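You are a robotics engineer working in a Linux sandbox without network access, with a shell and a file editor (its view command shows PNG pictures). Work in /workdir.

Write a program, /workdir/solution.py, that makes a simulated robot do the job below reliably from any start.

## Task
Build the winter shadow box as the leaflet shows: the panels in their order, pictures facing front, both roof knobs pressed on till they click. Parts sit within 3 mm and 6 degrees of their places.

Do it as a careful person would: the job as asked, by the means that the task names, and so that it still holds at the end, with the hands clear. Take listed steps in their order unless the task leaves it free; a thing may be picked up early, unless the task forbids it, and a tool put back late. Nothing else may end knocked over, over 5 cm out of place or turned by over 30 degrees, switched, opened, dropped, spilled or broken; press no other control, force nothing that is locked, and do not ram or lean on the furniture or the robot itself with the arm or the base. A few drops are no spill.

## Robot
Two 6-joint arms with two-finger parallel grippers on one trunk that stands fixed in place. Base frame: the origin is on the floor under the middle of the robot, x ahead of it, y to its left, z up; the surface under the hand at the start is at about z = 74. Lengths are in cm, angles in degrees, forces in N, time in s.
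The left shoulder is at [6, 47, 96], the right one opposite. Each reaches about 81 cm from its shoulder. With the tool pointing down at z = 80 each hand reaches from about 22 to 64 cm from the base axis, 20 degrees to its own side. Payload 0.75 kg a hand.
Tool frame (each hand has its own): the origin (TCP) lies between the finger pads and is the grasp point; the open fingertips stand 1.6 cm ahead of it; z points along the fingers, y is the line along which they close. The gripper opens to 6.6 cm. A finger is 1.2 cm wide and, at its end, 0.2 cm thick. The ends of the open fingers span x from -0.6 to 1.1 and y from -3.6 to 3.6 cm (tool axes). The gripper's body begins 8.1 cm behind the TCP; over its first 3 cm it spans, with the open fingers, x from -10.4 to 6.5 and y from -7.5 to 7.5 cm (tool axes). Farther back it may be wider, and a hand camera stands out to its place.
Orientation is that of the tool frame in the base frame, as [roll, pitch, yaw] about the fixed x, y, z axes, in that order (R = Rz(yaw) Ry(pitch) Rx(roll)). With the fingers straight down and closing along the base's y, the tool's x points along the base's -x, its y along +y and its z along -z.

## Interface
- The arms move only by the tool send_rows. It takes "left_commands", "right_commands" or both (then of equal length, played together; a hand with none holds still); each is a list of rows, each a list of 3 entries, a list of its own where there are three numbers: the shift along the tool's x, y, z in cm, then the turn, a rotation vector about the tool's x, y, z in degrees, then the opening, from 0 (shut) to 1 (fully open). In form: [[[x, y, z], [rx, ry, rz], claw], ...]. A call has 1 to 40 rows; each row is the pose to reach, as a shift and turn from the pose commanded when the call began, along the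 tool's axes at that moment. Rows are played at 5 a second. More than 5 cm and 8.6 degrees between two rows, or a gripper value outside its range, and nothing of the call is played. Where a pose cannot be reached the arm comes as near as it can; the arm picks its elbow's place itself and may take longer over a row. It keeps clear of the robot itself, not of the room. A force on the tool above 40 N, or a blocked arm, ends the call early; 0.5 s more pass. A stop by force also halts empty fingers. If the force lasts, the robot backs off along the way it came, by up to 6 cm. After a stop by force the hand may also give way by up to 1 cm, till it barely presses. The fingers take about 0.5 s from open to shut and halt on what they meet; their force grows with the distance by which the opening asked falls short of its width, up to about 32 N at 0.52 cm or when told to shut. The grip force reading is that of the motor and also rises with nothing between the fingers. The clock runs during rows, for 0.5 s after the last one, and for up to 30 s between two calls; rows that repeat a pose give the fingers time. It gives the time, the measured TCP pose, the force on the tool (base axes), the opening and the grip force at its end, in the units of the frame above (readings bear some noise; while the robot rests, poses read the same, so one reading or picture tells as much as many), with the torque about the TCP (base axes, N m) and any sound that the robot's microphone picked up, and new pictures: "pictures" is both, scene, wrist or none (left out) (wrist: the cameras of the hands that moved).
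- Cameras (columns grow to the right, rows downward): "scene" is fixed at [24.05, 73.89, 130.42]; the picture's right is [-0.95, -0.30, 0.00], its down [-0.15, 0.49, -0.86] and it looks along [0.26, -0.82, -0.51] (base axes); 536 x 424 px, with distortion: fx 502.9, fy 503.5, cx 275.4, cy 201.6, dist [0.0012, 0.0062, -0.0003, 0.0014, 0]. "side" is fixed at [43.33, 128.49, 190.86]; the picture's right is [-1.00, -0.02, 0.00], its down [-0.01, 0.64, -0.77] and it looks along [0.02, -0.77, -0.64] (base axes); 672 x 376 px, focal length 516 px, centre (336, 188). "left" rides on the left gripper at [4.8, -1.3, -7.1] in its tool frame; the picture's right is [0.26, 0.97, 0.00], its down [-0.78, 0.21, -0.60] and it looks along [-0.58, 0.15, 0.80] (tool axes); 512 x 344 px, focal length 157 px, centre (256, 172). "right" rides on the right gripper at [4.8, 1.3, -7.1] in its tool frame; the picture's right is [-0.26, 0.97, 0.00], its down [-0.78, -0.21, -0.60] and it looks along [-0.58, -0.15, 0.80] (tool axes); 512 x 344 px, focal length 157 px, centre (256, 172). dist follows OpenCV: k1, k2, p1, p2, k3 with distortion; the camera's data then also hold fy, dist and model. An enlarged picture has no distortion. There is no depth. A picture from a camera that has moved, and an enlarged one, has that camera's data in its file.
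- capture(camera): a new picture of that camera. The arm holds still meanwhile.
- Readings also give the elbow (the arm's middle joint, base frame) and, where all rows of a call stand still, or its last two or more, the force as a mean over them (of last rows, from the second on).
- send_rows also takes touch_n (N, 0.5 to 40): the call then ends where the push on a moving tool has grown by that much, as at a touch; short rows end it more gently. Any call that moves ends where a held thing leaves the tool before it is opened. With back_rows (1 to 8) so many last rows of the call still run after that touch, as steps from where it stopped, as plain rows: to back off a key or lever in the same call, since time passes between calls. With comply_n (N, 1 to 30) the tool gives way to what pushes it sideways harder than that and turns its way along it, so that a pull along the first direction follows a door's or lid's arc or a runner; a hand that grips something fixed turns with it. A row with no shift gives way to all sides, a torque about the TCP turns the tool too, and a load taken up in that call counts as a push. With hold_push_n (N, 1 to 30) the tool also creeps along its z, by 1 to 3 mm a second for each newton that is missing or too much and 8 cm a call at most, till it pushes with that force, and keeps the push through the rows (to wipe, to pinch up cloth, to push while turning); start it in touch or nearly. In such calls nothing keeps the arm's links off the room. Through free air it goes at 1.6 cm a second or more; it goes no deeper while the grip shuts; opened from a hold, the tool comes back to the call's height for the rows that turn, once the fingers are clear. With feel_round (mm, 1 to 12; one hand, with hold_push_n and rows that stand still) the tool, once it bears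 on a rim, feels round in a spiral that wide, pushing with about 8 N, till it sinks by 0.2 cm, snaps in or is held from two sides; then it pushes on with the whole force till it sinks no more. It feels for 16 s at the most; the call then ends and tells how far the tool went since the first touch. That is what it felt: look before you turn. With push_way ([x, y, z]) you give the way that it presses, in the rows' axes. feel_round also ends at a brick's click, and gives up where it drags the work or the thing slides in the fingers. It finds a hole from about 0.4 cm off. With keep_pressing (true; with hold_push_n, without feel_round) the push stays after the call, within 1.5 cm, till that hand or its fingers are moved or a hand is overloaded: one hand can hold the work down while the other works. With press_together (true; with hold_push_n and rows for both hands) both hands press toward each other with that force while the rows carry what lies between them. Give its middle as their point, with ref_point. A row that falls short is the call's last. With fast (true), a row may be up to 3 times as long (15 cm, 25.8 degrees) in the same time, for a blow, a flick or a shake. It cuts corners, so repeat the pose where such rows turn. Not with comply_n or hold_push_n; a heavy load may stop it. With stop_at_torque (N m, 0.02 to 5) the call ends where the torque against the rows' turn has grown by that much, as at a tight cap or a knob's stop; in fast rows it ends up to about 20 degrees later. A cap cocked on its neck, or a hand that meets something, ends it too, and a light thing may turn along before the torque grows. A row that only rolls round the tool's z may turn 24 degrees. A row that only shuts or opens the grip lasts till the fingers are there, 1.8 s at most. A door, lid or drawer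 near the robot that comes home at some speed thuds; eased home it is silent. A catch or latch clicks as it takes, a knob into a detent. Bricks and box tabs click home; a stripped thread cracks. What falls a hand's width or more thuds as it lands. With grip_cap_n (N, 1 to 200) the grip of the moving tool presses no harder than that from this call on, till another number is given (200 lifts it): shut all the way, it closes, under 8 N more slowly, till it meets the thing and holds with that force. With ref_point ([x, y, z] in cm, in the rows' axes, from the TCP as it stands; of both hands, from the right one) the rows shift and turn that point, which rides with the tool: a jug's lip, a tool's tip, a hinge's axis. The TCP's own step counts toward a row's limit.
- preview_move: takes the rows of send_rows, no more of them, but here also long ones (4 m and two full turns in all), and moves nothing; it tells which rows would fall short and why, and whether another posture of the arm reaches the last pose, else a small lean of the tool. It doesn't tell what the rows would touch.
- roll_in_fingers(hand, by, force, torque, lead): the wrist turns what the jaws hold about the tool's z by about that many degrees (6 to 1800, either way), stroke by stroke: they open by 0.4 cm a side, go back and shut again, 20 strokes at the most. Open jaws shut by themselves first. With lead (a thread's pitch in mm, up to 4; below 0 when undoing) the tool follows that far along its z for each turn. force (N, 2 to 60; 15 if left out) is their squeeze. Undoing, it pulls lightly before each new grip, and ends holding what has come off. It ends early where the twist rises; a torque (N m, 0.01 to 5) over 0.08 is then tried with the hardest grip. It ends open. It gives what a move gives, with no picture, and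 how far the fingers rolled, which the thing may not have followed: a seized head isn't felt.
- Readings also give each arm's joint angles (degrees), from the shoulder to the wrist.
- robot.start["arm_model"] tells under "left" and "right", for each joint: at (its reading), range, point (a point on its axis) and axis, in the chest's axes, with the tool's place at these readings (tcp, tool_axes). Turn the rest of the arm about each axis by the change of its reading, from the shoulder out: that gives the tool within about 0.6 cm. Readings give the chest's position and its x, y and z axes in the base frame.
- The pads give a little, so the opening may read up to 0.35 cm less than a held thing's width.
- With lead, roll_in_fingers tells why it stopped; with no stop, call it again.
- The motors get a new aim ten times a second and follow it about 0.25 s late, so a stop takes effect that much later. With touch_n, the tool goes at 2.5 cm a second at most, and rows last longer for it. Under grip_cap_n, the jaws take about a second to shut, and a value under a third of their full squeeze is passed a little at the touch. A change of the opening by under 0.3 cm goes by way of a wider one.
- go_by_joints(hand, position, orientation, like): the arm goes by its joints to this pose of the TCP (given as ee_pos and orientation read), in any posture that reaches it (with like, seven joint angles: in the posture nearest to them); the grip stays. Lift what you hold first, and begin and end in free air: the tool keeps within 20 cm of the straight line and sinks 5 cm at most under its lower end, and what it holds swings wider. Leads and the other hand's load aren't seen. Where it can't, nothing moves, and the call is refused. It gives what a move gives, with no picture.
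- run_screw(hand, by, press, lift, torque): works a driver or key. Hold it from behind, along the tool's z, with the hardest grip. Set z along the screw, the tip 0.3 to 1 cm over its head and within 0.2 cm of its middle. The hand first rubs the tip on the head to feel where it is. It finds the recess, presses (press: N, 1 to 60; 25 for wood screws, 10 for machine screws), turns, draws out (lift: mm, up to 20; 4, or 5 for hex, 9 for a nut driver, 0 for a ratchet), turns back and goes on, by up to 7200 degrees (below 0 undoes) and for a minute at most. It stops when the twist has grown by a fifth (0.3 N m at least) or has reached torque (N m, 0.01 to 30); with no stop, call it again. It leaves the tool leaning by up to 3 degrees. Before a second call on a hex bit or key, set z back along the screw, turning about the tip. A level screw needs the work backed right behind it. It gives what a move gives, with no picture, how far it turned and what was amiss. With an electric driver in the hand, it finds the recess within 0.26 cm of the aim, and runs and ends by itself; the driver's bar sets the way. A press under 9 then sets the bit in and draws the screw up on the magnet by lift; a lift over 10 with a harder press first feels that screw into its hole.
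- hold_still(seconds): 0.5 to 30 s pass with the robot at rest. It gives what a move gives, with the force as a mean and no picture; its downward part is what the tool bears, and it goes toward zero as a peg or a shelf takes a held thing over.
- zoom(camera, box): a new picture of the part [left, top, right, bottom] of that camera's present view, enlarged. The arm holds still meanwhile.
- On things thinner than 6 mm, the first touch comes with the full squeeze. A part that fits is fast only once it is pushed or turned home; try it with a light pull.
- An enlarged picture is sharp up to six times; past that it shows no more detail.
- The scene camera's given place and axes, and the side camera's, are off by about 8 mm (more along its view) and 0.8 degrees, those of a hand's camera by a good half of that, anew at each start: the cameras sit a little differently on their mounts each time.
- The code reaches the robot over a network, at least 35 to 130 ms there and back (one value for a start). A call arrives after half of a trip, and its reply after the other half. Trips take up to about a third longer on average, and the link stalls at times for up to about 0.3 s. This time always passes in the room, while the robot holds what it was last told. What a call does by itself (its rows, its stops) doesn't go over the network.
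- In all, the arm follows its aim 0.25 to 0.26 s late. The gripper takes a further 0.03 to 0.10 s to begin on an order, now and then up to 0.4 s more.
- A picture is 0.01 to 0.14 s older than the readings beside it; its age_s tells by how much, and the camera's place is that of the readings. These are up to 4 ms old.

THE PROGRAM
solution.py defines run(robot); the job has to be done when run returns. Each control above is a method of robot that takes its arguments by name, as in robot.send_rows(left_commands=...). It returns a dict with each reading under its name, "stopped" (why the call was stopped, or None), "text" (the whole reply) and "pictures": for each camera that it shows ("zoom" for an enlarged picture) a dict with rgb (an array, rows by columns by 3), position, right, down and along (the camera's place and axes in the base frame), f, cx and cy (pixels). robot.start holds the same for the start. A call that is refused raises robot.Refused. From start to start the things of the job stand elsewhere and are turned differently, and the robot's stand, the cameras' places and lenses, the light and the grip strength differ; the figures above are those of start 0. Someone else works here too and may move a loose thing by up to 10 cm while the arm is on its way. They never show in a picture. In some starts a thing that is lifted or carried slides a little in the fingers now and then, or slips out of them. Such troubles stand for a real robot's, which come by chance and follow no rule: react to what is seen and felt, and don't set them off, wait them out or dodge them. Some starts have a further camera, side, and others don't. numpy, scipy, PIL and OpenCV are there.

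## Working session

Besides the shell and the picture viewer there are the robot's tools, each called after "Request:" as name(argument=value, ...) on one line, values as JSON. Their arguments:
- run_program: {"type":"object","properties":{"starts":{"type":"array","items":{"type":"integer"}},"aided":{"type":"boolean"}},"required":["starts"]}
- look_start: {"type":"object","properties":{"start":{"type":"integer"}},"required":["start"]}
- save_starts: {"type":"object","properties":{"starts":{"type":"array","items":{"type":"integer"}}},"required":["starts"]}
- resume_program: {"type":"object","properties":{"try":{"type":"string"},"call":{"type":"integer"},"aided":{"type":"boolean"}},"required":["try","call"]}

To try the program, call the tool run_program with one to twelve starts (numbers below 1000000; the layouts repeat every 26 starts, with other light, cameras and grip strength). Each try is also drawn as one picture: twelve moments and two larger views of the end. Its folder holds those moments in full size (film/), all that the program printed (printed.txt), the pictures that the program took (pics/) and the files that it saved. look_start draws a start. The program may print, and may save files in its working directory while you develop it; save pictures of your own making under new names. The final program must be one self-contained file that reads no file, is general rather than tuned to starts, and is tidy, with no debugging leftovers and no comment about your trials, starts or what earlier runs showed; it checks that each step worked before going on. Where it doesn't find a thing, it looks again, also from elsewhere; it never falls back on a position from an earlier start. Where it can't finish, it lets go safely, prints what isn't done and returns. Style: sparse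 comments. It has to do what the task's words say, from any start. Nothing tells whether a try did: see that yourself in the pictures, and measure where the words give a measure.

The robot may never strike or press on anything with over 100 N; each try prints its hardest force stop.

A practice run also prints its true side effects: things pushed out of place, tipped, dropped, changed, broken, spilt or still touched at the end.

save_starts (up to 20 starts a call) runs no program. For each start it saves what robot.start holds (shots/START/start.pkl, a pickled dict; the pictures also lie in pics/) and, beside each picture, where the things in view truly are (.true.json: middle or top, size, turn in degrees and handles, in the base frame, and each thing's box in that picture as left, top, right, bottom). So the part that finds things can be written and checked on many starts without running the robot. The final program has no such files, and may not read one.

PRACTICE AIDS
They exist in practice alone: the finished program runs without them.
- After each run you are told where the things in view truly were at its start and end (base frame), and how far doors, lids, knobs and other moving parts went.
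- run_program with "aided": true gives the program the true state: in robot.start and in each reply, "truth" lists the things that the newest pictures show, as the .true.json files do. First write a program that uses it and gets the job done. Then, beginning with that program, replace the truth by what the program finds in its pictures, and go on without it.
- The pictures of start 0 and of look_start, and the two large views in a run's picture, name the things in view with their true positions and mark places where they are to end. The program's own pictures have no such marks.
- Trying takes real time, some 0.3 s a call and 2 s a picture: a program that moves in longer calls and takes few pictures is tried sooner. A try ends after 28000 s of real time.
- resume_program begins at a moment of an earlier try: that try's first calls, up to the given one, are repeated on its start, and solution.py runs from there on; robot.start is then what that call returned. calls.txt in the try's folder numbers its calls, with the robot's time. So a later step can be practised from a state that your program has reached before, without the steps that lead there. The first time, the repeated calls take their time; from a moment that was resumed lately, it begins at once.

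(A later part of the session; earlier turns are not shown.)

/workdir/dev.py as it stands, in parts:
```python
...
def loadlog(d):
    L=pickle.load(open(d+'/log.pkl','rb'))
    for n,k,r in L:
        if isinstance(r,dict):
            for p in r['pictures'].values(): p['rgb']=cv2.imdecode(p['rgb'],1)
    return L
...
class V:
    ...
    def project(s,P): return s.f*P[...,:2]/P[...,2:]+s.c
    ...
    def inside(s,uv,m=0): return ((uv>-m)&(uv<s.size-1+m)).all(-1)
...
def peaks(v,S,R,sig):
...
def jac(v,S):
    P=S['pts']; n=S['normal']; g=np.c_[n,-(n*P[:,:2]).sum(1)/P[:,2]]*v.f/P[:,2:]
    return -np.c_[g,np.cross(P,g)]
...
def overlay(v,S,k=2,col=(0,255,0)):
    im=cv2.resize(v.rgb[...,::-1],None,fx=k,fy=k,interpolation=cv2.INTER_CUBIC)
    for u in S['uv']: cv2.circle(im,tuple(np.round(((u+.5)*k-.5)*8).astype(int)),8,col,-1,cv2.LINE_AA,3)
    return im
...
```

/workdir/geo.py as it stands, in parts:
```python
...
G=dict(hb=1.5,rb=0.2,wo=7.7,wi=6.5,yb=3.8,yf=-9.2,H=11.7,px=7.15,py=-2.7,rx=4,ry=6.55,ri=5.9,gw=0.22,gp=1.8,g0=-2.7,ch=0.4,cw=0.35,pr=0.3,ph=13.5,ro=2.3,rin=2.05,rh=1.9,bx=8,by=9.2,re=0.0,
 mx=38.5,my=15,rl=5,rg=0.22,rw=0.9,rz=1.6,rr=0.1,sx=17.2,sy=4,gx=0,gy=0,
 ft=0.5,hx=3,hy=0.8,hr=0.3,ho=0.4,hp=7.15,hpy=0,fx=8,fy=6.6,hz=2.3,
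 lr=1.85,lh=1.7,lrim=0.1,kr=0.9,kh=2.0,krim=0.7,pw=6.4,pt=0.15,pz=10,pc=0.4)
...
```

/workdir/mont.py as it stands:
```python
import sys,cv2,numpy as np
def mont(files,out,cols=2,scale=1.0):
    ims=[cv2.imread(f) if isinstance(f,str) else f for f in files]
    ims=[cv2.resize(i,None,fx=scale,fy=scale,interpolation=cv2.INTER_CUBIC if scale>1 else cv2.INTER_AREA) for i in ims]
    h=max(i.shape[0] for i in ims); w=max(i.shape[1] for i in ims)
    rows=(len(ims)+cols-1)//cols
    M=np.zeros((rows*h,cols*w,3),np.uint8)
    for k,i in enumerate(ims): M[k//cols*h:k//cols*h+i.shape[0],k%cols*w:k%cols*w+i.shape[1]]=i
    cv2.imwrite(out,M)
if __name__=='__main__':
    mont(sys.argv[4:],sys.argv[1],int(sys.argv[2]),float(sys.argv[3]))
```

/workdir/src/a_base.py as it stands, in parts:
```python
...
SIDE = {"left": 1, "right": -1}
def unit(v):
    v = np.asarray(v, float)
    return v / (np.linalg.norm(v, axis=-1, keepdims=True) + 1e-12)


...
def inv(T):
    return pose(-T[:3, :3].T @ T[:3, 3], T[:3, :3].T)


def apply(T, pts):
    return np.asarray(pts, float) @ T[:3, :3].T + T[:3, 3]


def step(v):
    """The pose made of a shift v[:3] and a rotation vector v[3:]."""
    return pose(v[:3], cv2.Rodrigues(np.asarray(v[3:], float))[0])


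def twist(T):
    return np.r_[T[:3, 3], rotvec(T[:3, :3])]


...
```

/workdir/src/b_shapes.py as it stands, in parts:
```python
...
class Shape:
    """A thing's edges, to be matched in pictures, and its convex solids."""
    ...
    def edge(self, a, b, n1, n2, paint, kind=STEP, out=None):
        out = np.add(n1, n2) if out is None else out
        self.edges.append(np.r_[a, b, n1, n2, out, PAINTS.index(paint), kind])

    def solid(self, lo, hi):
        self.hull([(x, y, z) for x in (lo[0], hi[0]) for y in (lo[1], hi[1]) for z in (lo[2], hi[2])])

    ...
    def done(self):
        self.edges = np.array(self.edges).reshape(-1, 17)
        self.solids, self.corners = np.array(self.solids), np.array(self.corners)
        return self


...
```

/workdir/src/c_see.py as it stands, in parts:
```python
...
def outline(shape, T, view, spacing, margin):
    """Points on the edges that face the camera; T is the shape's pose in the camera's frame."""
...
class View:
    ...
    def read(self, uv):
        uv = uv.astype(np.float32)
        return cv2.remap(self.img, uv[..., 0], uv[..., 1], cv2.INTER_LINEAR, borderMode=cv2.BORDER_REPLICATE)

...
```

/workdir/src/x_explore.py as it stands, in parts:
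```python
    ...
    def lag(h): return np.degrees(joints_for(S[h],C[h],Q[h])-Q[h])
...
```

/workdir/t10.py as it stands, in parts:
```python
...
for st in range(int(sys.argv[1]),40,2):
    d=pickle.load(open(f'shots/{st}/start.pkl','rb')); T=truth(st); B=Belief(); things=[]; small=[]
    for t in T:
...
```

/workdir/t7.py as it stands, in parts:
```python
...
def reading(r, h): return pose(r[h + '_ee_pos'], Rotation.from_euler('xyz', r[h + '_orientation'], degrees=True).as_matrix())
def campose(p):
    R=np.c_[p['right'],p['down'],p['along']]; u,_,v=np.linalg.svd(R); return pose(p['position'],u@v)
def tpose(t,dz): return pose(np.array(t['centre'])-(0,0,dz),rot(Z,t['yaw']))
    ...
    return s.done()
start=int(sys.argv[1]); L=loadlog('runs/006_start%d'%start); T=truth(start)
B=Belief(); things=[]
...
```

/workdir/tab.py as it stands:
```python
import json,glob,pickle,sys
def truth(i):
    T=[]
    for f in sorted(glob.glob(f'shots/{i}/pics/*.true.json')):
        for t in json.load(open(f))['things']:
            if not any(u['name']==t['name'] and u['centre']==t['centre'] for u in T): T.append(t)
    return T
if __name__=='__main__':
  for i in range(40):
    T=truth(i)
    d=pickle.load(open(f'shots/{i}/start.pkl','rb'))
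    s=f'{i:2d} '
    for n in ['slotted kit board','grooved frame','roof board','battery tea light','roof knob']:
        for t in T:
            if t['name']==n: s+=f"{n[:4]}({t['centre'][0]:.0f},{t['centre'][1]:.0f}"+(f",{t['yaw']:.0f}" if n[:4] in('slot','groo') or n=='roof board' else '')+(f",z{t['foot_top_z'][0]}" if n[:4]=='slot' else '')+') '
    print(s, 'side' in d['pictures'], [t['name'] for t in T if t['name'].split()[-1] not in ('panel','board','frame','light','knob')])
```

Request:
run_program(starts=[2])

```text
start 2: the program ran to its end; ended at 73 s after 57 calls; force stops 0; side effects: none; picture: runs/008_start2/film.png
truly, at the start (base frame, cm): grooved frame middle [57.1, -2.0, 81.3], turned -90.0 degrees; arch panel middle [59.7, 15.2, 79.6], turned -90.0 degrees; snowman panel middle [66.3, -19.2, 79.6], turned -90.0 degrees; fir panel middle [45.5, 15.2, 79.6], turned -90.0 degrees; cottage panel middle [52.5, -19.2, 79.6], turned -90.0 degrees; tower panel middle [66.5, 15.2, 79.6], turned -90.0 degrees; mountain panel middle [59.5, -19.2, 79.6], turned -90.0 degrees; sky panel middle [52.3, 15.2, 79.6], turned -90.0 degrees; roof board middle [60.1, -39.7, 75.7], turned -178.0 degrees; battery tea light middle [53.8, 25.3, 76.4], turned -114.0 degrees; battery tea light middle [40.7, 22.9, 76.4], turned 102.0 degrees; roof knob middle [45.0, -21.0, 75.6], turned 90.0 degrees; roof knob middle [45.0, -29.0, 75.6], turned 90.0 degrees; slotted kit board middle [55.5, -2.0, 75.1], turned -90.0 degrees
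truly, at the end (base frame, cm): grooved frame middle [57.1, -2.0, 81.3], turned -90.0 degrees; arch panel middle [59.7, 15.2, 79.6], turned -90.0 degrees; snowman panel middle [66.3, -19.2, 79.6], turned -90.0 degrees; fir panel middle [45.5, 15.2, 79.6], turned -90.0 degrees; cottage panel middle [52.5, -19.2, 79.6], turned -90.0 degrees; tower panel middle [66.5, 15.2, 79.6], turned -90.0 degrees; mountain panel middle [59.5, -19.2, 79.6], turned -90.0 degrees; sky panel middle [52.3, 15.2, 79.6], turned -90.0 degrees; roof board middle [60.1, -39.7, 75.7], turned -178.0 degrees; battery tea light middle [53.8, 25.3, 76.4], turned -114.0 degrees; battery tea light middle [40.7, 22.9, 76.4], turned 102.0 degrees; roof knob middle [45.0, -21.0, 75.6], turned 90.0 degrees; roof knob middle [45.0, -29.0, 75.6], turned 90.0 degrees; slotted kit board middle [55.5, -2.0, 75.1], turned -90.0 degrees
cpu 0 wall 80
```

```bash
cd /workdir && grep -v '^right_\|^chest\|elbow\|torque' runs/008_start2/out.txt | cut -c1-400; python3 - <<'E'
exec(open('dev.py').read())
L=loadlog('runs/008_start2')
ims=[r['pictures']['zoom']['rgb'][...,::-1] for n,k,r in L if n=='zoom']
print(len(ims))
cv2.imwrite('v/a.png',np.vstack([np.hstack(ims[i:i+3]) for i in (0,3)]))
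cv2.imwrite('v/b.png',np.vstack([np.hstack(ims[i:14:2]) for i in (8,9)]))
E
```

```text
time: 1.5
left_ee_pos: [30.11, 27.74, 103.12]
left_orientation: [179.0, -1.2, 180.0]
left_force: [9.1, -8.8, 3.2]
left_finger_gap: 6.6
left_gripper_force: 0.1
left_joint angles: [38.6, -8.2, 0.0, 104.8, 0.0, 85.0, 38.6]
lag [ 0.27 -1.65  0.01 -0.03  0.08  0.27]
lag [-0.22 -1.75  0.12  0.08  0.29 -0.32]
every row is in reach
left hand would fall short: row 1 (row 1: the arm is stretched; short by 23.8 cm and 5.0 degrees; no clear posture reaches the last pose from here)
lag [-0.3  -0.16 -0.57 -0.54 -0.71 -0.25]
3 [2.84 0.68 2.92 3.24 2.89 2.92] [7.8, -10.1, -3.7]
3.1 [3.   0.84 3.15 3.31 2.92 3.1 ] [9.0, -11.8, -2.6]
3.2 [3.04 0.83 3.14 3.23 3.04 3.2 ] [8.5, -11.7, -3.2]
3.4 [3.18 1.06 3.43 3.52 2.97 3.29] [7.5, -10.1, -3.3]
3.7 [3.44 1.33 3.64 4.22 3.72 3.14] [7.4, -8.9, -5.0]
3.6 [3.61 1.45 3.77 3.64 3.6  3.79] [5.7, -8.1, -4.5]
3.4 [3.61 1.47 3.75 3.67 3.62 3.58] [0.4, -0.5, -5.1]
3.2 [3.35 1.43 3.65 3.58 3.39 3.17] [2.7, -1.6, -2.9]
3 [3.1  1.44 3.53 3.6  3.38 2.81] [-1.3, 2.8, -3.1]
2.8 [2.95 1.45 3.45 3.43 3.04 2.6 ] [-1.3, 4.0, -3.3]
2.5 [2.71 1.46 3.11 2.77 2.74 2.28] [-3.1, 6.9, -2.9]
2.2 [2.39 1.48 2.85 2.56 2.34 2.38] [-4.9, 7.7, -1.0]
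2 [2.09 1.5  2.7  2.46 2.11 1.74] [-2.8, 5.8, 0.6]
1.8 [1.97 1.49 2.43 2.1  2.11 1.73] [-6.7, 8.6, -0.4]
1.6 [1.74 1.35 2.02 2.14 2.08 1.49] [-6.8, 10.1, -1.0]
1.4 [1.51 1.22 1.99 2.04 1.83 1.01] [-6.9, 11.2, 1.1]
1.2 [1.36 1.01 1.79 1.46 1.22 1.1 ] [-6.9, 8.6, 0.6]
1.1 [1.29 0.91 1.69 1.59 1.28 1.03] [-4.7, 8.1, 0.6]
1.0 [1.2  0.79 1.51 1.37 1.22 1.02] [-6.4, 8.4, 1.6]
1.0 [1.21 0.75 1.44 1.18 1.3  1.17] [-6.0, 6.6, 0.9]
time: 69.8
left_ee_pos: [30.01, 39.97, 75.6]
left_orientation: [-179.9, 0.3, 180.0]
left_force: [-3.4, 0.7, 3.7]
left_finger_gap: 0.0
left_gripper_force: 24.0
left_joint angles: [16.2, 15.2, 0.0, 142.7, 0.2, 21.8, 15.9]
left joints allow a turn about the tool's z of: [190.0, -160.0]
stopped in row 2 (left hand): the force on the tool changed by as much as was asked; the commanded pose now lies on the row's line, as far along as the tool got
[30.01, 39.97, 75.61] [-4.8, -0.7, 1.5]
[29.54, 40.11, 78.04] [0.2, -1.1, -10.8]
14
```

View /workdir/v/a.png

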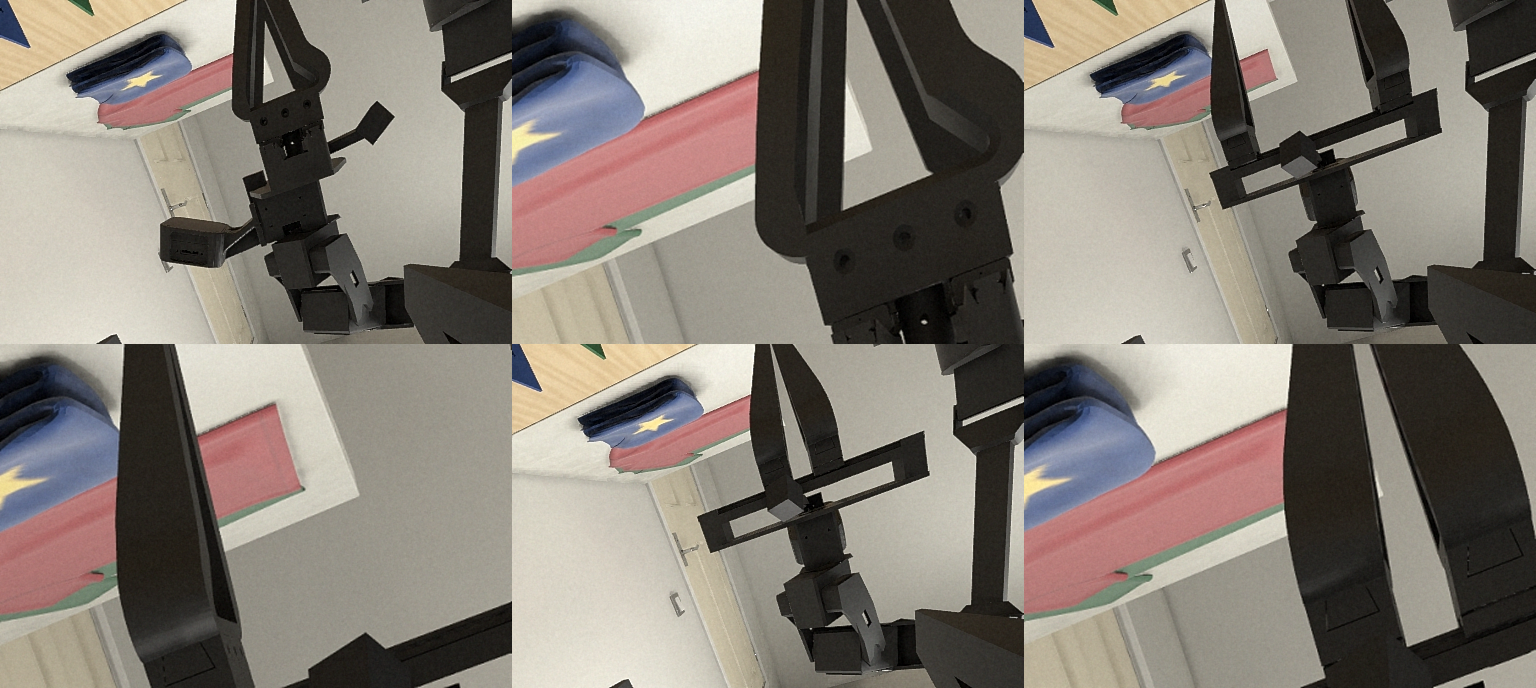

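View /workdir/v/b.png

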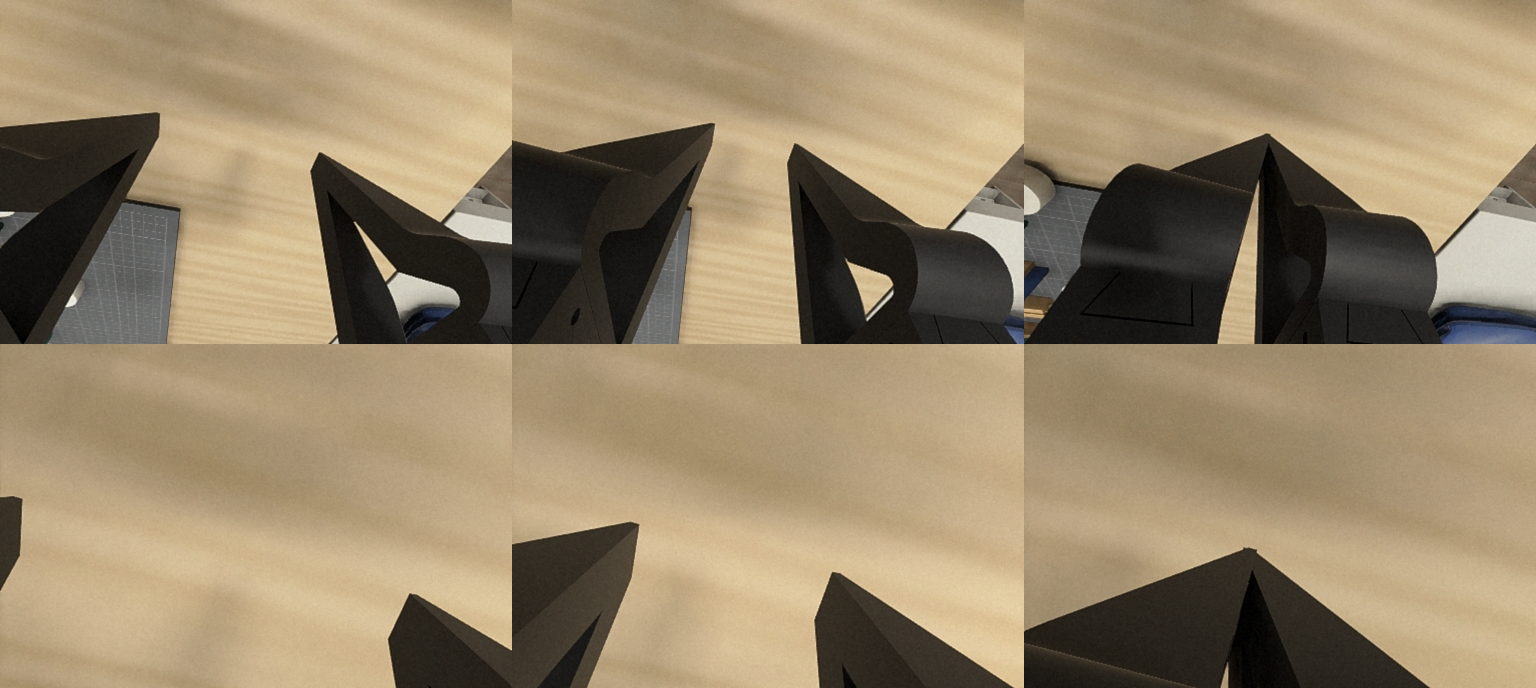

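```bash
cd /workdir && cat > t12.py <<'E'
exec(open('t7.py').read().split('start=int')[0])
L=loadlog('runs/008_start2'); ims=[]; cur=None; groups=[]
for n,k,r in L[1:]:
    if not isinstance(r,dict): continue
    if 'left_ee_pos' in r and r['left_ee_pos']: cur=reading(r,'left')
    if 'right' in r.get('pictures',{}): groups.append([cur,[r['pictures']['right']]])
    if n=='zoom' and k['camera']=='right': groups[-1][1].append(r['pictures']['zoom'])
for gi in (0,1,2):
    T,ps=groups[gi]; a=np.arange(-13,11,.05); z=np.arange(-24,5,.05); A,Zz=np.meshgrid(a,z)
    P=np.stack([A,A*0,Zz],-1) if gi==0 else np.stack([A*0,A,Zz],-1)
    im=np.zeros(P.shape,np.uint8)
    for p in ps:
        v=V(p); uv=v.project(apply(inv(v.T)@T,P)).astype(np.float32); m=v.inside(uv)
        w=cv2.remap(v.rgb,uv[...,0],uv[...,1],cv2.INTER_LINEAR); im[m]=((w/255.)**.55*255)[m]
    im=np.ascontiguousarray(im[...,::-1])
    for x in range(-12,11,2): cv2.line(im,((x+13)*20,0),((x+13)*20,999),(0,200,0) if x else (0,0,255),1); cv2.putText(im,str(x),((x+13)*20,12),0,.4,(255,0,0))
    for x in range(-24,5,2): cv2.line(im,(0,(x+24)*20),(999,(x+24)*20),(0,200,0) if x else (0,0,255),1); cv2.putText(im,str(x),(0,(x+24)*20),0,.4,(255,0,0))
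    ims.append(im); print(np.round(apply(inv(T),ps[0]['position']),1))
cv2.imwrite('v/a.png',np.hstack(ims))
E
python3 t12.py
```

```text
[  1.7 -32.1  -8.1]
[32.1  1.1 -8.4]
[32.2  1.4 -8.5]
```

View /workdir/v/a.png

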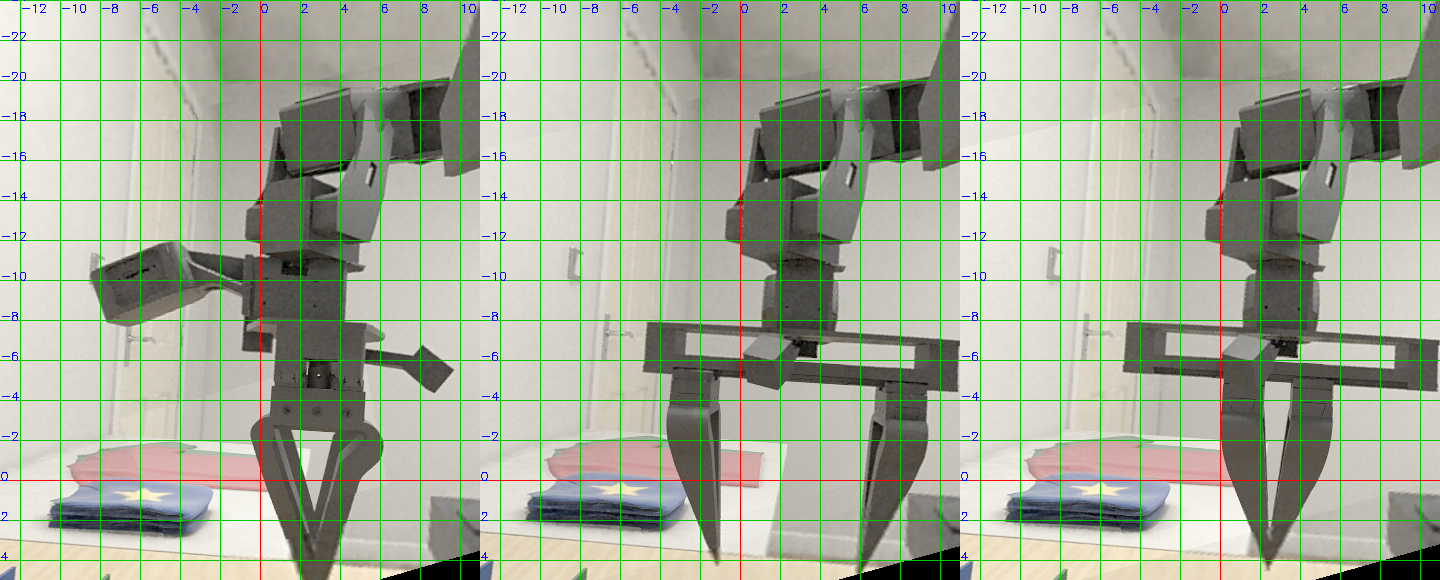

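```bash
cd /workdir && cat >> geo.py <<'E'

G.update(xa=.9,xb=-.2,tt=.15,ox=.29,oy=.42,bxs=.35,bys=.07,zt=1.6,zb=1.6,y0=0)
def finger_shape(g,gap):
    s=Shape(blur=.15); s.solid((0,0,-30),(1,1,-29))
    for k in (1,-1):
        y=gap/2+g['y0']; A=np.array([g['xa'],k*(y+g['tt']),g['zt']]); d=np.array([g['ox'],k*g['oy'],-1])
        s.edge(A,A+2.2*d,X,-X,'black',OUTLINE,unit(X+k*Y+Z))
        a=np.array([g['xa'],k*y,g['zt']]); b=np.array([g['xb'],k*y,g['zb']])
        s.edge(a,b,X,-X,'black',OUTLINE,-k*Y+Z*.3)
        s.edge(b,b+4*np.array([-g['bxs'],k*g['bys'],-1]),X,-X,'black',OUTLINE,-k*Y)
    return s.done()
E
cat > t13.py <<'E'
exec(open('t7.py').read().split('start=int')[0])
groups=[]
for run in ('008_start2','006_start0','006_start19'):
    L=loadlog('runs/'+run)
    for h in SIDE:
        vs=[]; m=None
        for i,(n,k,r) in enumerate(L):
            if n=='send_rows': m=r
            if n=='zoom' and k['camera']==h and (run[2]=='6' or h=='left') and m[h+'_finger_gap']>1.5:
                v=V(r['pictures']['zoom']); v.gap=m[h+'_finger_gap']; v.Tt=inv(reading(m,h))@v.T; vs.append(v)
        if vs: groups.append([vs[0].Tt.copy(),vs,vs[0].Tt.copy()])
off={1:(-.8,.03,.96),2:(-.71,-.31,.42),3:(.02,-.2,-.21),4:(-.64,.21,.54)}
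for i,o in off.items(): groups[i][0][:3,3]+=o
keys=['xb','tt','ox','oy','bxs','bys','zb','y0']
def one(keys,R,sig):
    n=len(keys)+6*len(groups); H=np.eye(n)*30.; b=np.zeros(n); qs=[]
    for gi,g in enumerate(groups):
        sl=slice(len(keys)+6*gi,len(keys)+6*gi+6); W=np.diag(np.r_[0,0,0,[3e5]*3]); H[sl,sl]+=W; b[sl]-=W@twist(inv(g[2])@g[0]); q=[]
        for v in g[1]:
            sh=finger_shape(G,v.gap); dE=[(finger_shape({**G,k:G[k]+1e-3},v.gap).edges-sh.edges)/1e-3 for k in keys]
            S=outline(sh,inv(g[0]),v,3,-4); S['kind'][:]=GAP; S['normal']*=-1; o,w=peaks(v,S,R,sig); q.append(w.mean()); v.S=S
            Jc=jac(v,S); e=sh.edges[S['edge']]; P=apply(g[0],S['pts']); d=e[:,3:6]-e[:,:3]; t=(((P-e[:,:3])*d).sum(1)/(d*d).sum(1))[:,None]
            J=np.zeros((len(o),n)); J[:,sl]=Jc
            for k,D in enumerate(dE):
                D=D[S['edge']]; J[:,k]=-((((1-t)*D[:,:3]+t*D[:,3:6])@g[0][:3,:3])*Jc[:,:3]).sum(1)
            H+=J.T@(J*w[:,None]); b+=J.T@(w*o)
        qs.append(np.mean(q))
    d=np.linalg.solve(H,b)
    for k,x in zip(keys,d): G[k]+=x
    for gi,g in enumerate(groups): g[0]=g[0]@step(d[len(keys)+6*gi:][:6])
    return qs
for R,s in ((40,20),(30,12),(16,8),(12,5)): one([],R,s)
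for R,s in [(12,5)]*3+[(8,3)]*3+[(4,1.5)]*6+[(3,1)]*4: q=one(keys,R,s)
print({k:round(float(G[k]),3) for k in keys},np.round(q,2))
for g in groups: print(np.round(g[0][:3,3]-g[2][:3,3],2),np.round(twist(inv(g[2])@g[0])*np.r_[1,1,1,57,57,57],2))
ims=[overlay(v,v.S,1) for v in groups[0][1][:3]+[groups[2][1][1],groups[2][1][0],groups[4][1][3]]]
cv2.imwrite('v/a.png',np.vstack([np.hstack(ims[:3]),np.hstack(ims[3:])]))
E
python3 t13.py
```

```text
{'xb': -0.068, 'tt': 0.232, 'ox': 0.209, 'oy': 0.434, 'bxs': 0.362, 'bys': 0.101, 'zb': 1.593, 'y0': -0.01} [0.4  0.88 0.9  0.84 0.88]
[0.22 0.43 0.3 ] [ 0.47 -0.26  0.18  0.19  0.32 -0.46]
[-0.78  0.09  1.01] [-0.12  0.02  1.27 -0.06 -0.06  0.19]
[-0.78 -0.3   0.31] [-0.09  0.48  0.74 -0.14 -0.11  0.12]
[ 0.1  -0.28 -0.35] [-0.24  0.08 -0.38 -0.06 -0.12 -0.44]
[-0.81  0.1   0.6 ] [0.3  0.25 0.93 0.16 0.01 0.08]
```

View /workdir/v/a.png

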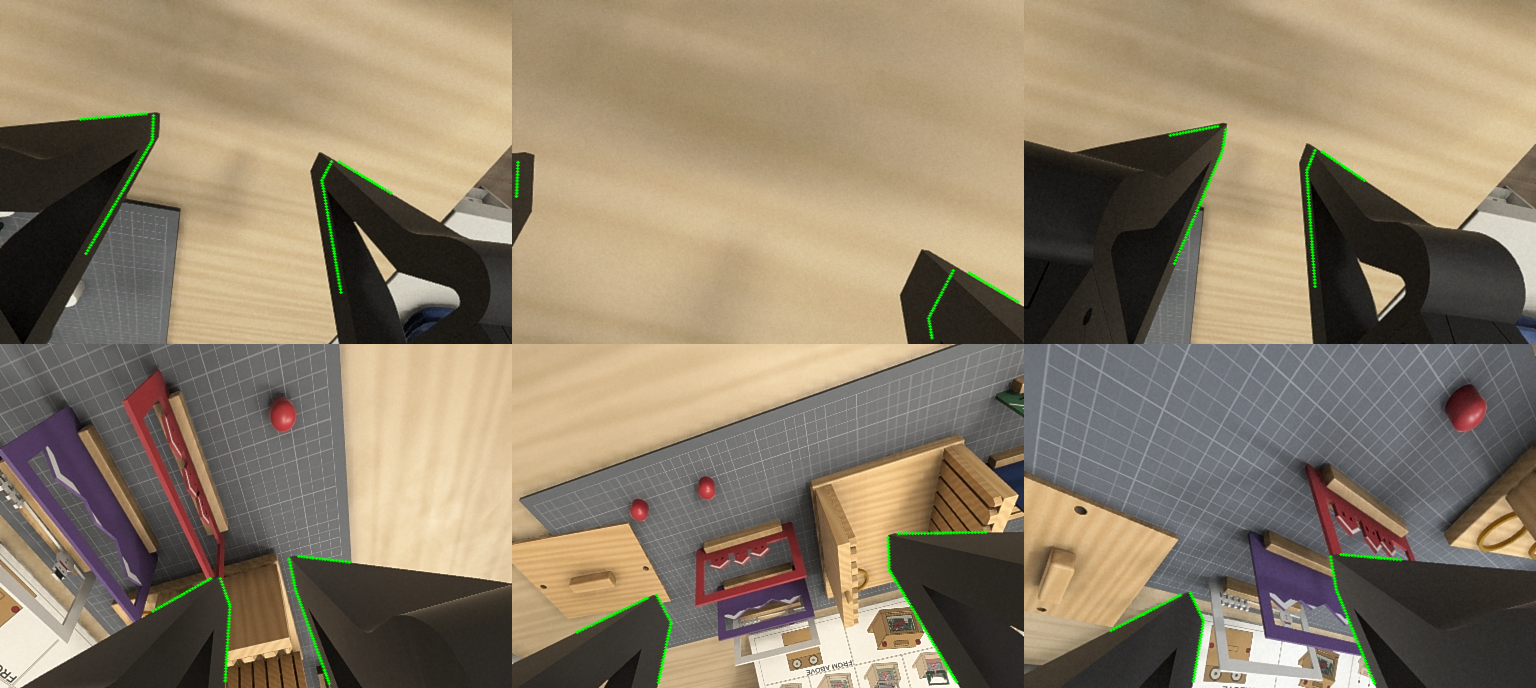

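```bash
cd /workdir
cat > t14.py <<'E'
exec(open('t7.py').read().split('start=int')[0])
ims=[]
for st,cam in ((0,'side'),(5,'side'),(15,'side'),(11,'side'),(23,'side'),(14,'side')):
    d=pickle.load(open(f'shots/{st}/start.pkl','rb')); v=V(d['pictures'][cam])
    xs=np.arange(5,90,.25); ys=np.arange(-70,60,.25); A,Bb=np.meshgrid(xs,ys[::-1]); P=np.stack([A,Bb,A*0+74],-1)
    uv=v.project(apply(inv(v.T),P)).astype(np.float32); im=np.ascontiguousarray(cv2.remap(v.rgb,uv[...,0],uv[...,1],cv2.INTER_LINEAR)[...,::-1])
    for x in (15,20,25,70,80): cv2.line(im,((x-5)*4,0),((x-5)*4,999),(0,200,0),1)
    cv2.putText(im,str(np.round(v.T[:3,3])),(5,15),0,.45,(0,0,255)); ims.append(im)
cv2.imwrite('v/a.png',np.hstack(ims)[:,:])
d=pickle.load(open('shots/0/start.pkl','rb')); print({k:v for k,v in d['pictures']['left'].items() if k!='rgb'}); print({k:v for k,v in d['pictures']['scene'].items() if k!='rgb'})
L=loadlog('runs/008_start2'); print([{k:v for k,v in r['pictures']['zoom'].items() if k!='rgb'} for n,k,r in L if n=='zoom'][-2:])
E
python3 t14.py
```

```text
{'position': array([ 28.08,  11.74, 112.04]), 'right': array([-0.2565,  0.9664,  0.0102]), 'down': array([0.7799, 0.2008, 0.5928]), 'along': array([ 0.5708,  0.16  , -0.8053]), 'f': 156.7, 'cx': 256.0, 'cy': 172.0, 'age_s': 0.023}
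{'position': array([ 24.05,  73.89, 130.42]), 'right': array([-0.9545, -0.2982,  0.    ]), 'down': array([-0.1527,  0.4889, -0.8589]), 'along': array([ 0.2561, -0.8198, -0.5122]), 'f': 502.9, 'cx': 275.4, 'cy': 201.6, 'fy': 503.5, 'dist': array([ 0.0012,  0.0062, -0.0003,  0.0014,  0.    ]), 'model': 'radial', 'age_s': 0.049}
[{'position': array([25.  , 38.78, 90.59]), 'right': array([-0.2548,  0.9669,  0.0137]), 'down': array([0.7907, 0.2002, 0.5786]), 'along': array([ 0.5567,  0.1582, -0.8155]), 'f': 257.1, 'cx': 256.0, 'cy': 184.3, 'age_s': 0.133}, {'position': array([25.  , 38.78, 90.59]), 'right': array([-0.2548,  0.9669,  0.0137]), 'down': array([0.7906, 0.2002, 0.5786]), 'along': array([ 0.5568,  0.1582, -0.8155]), 'f': 626.7, 'cx': 256.0, 'cy': 328.0, 'age_s': 0.132}]
```

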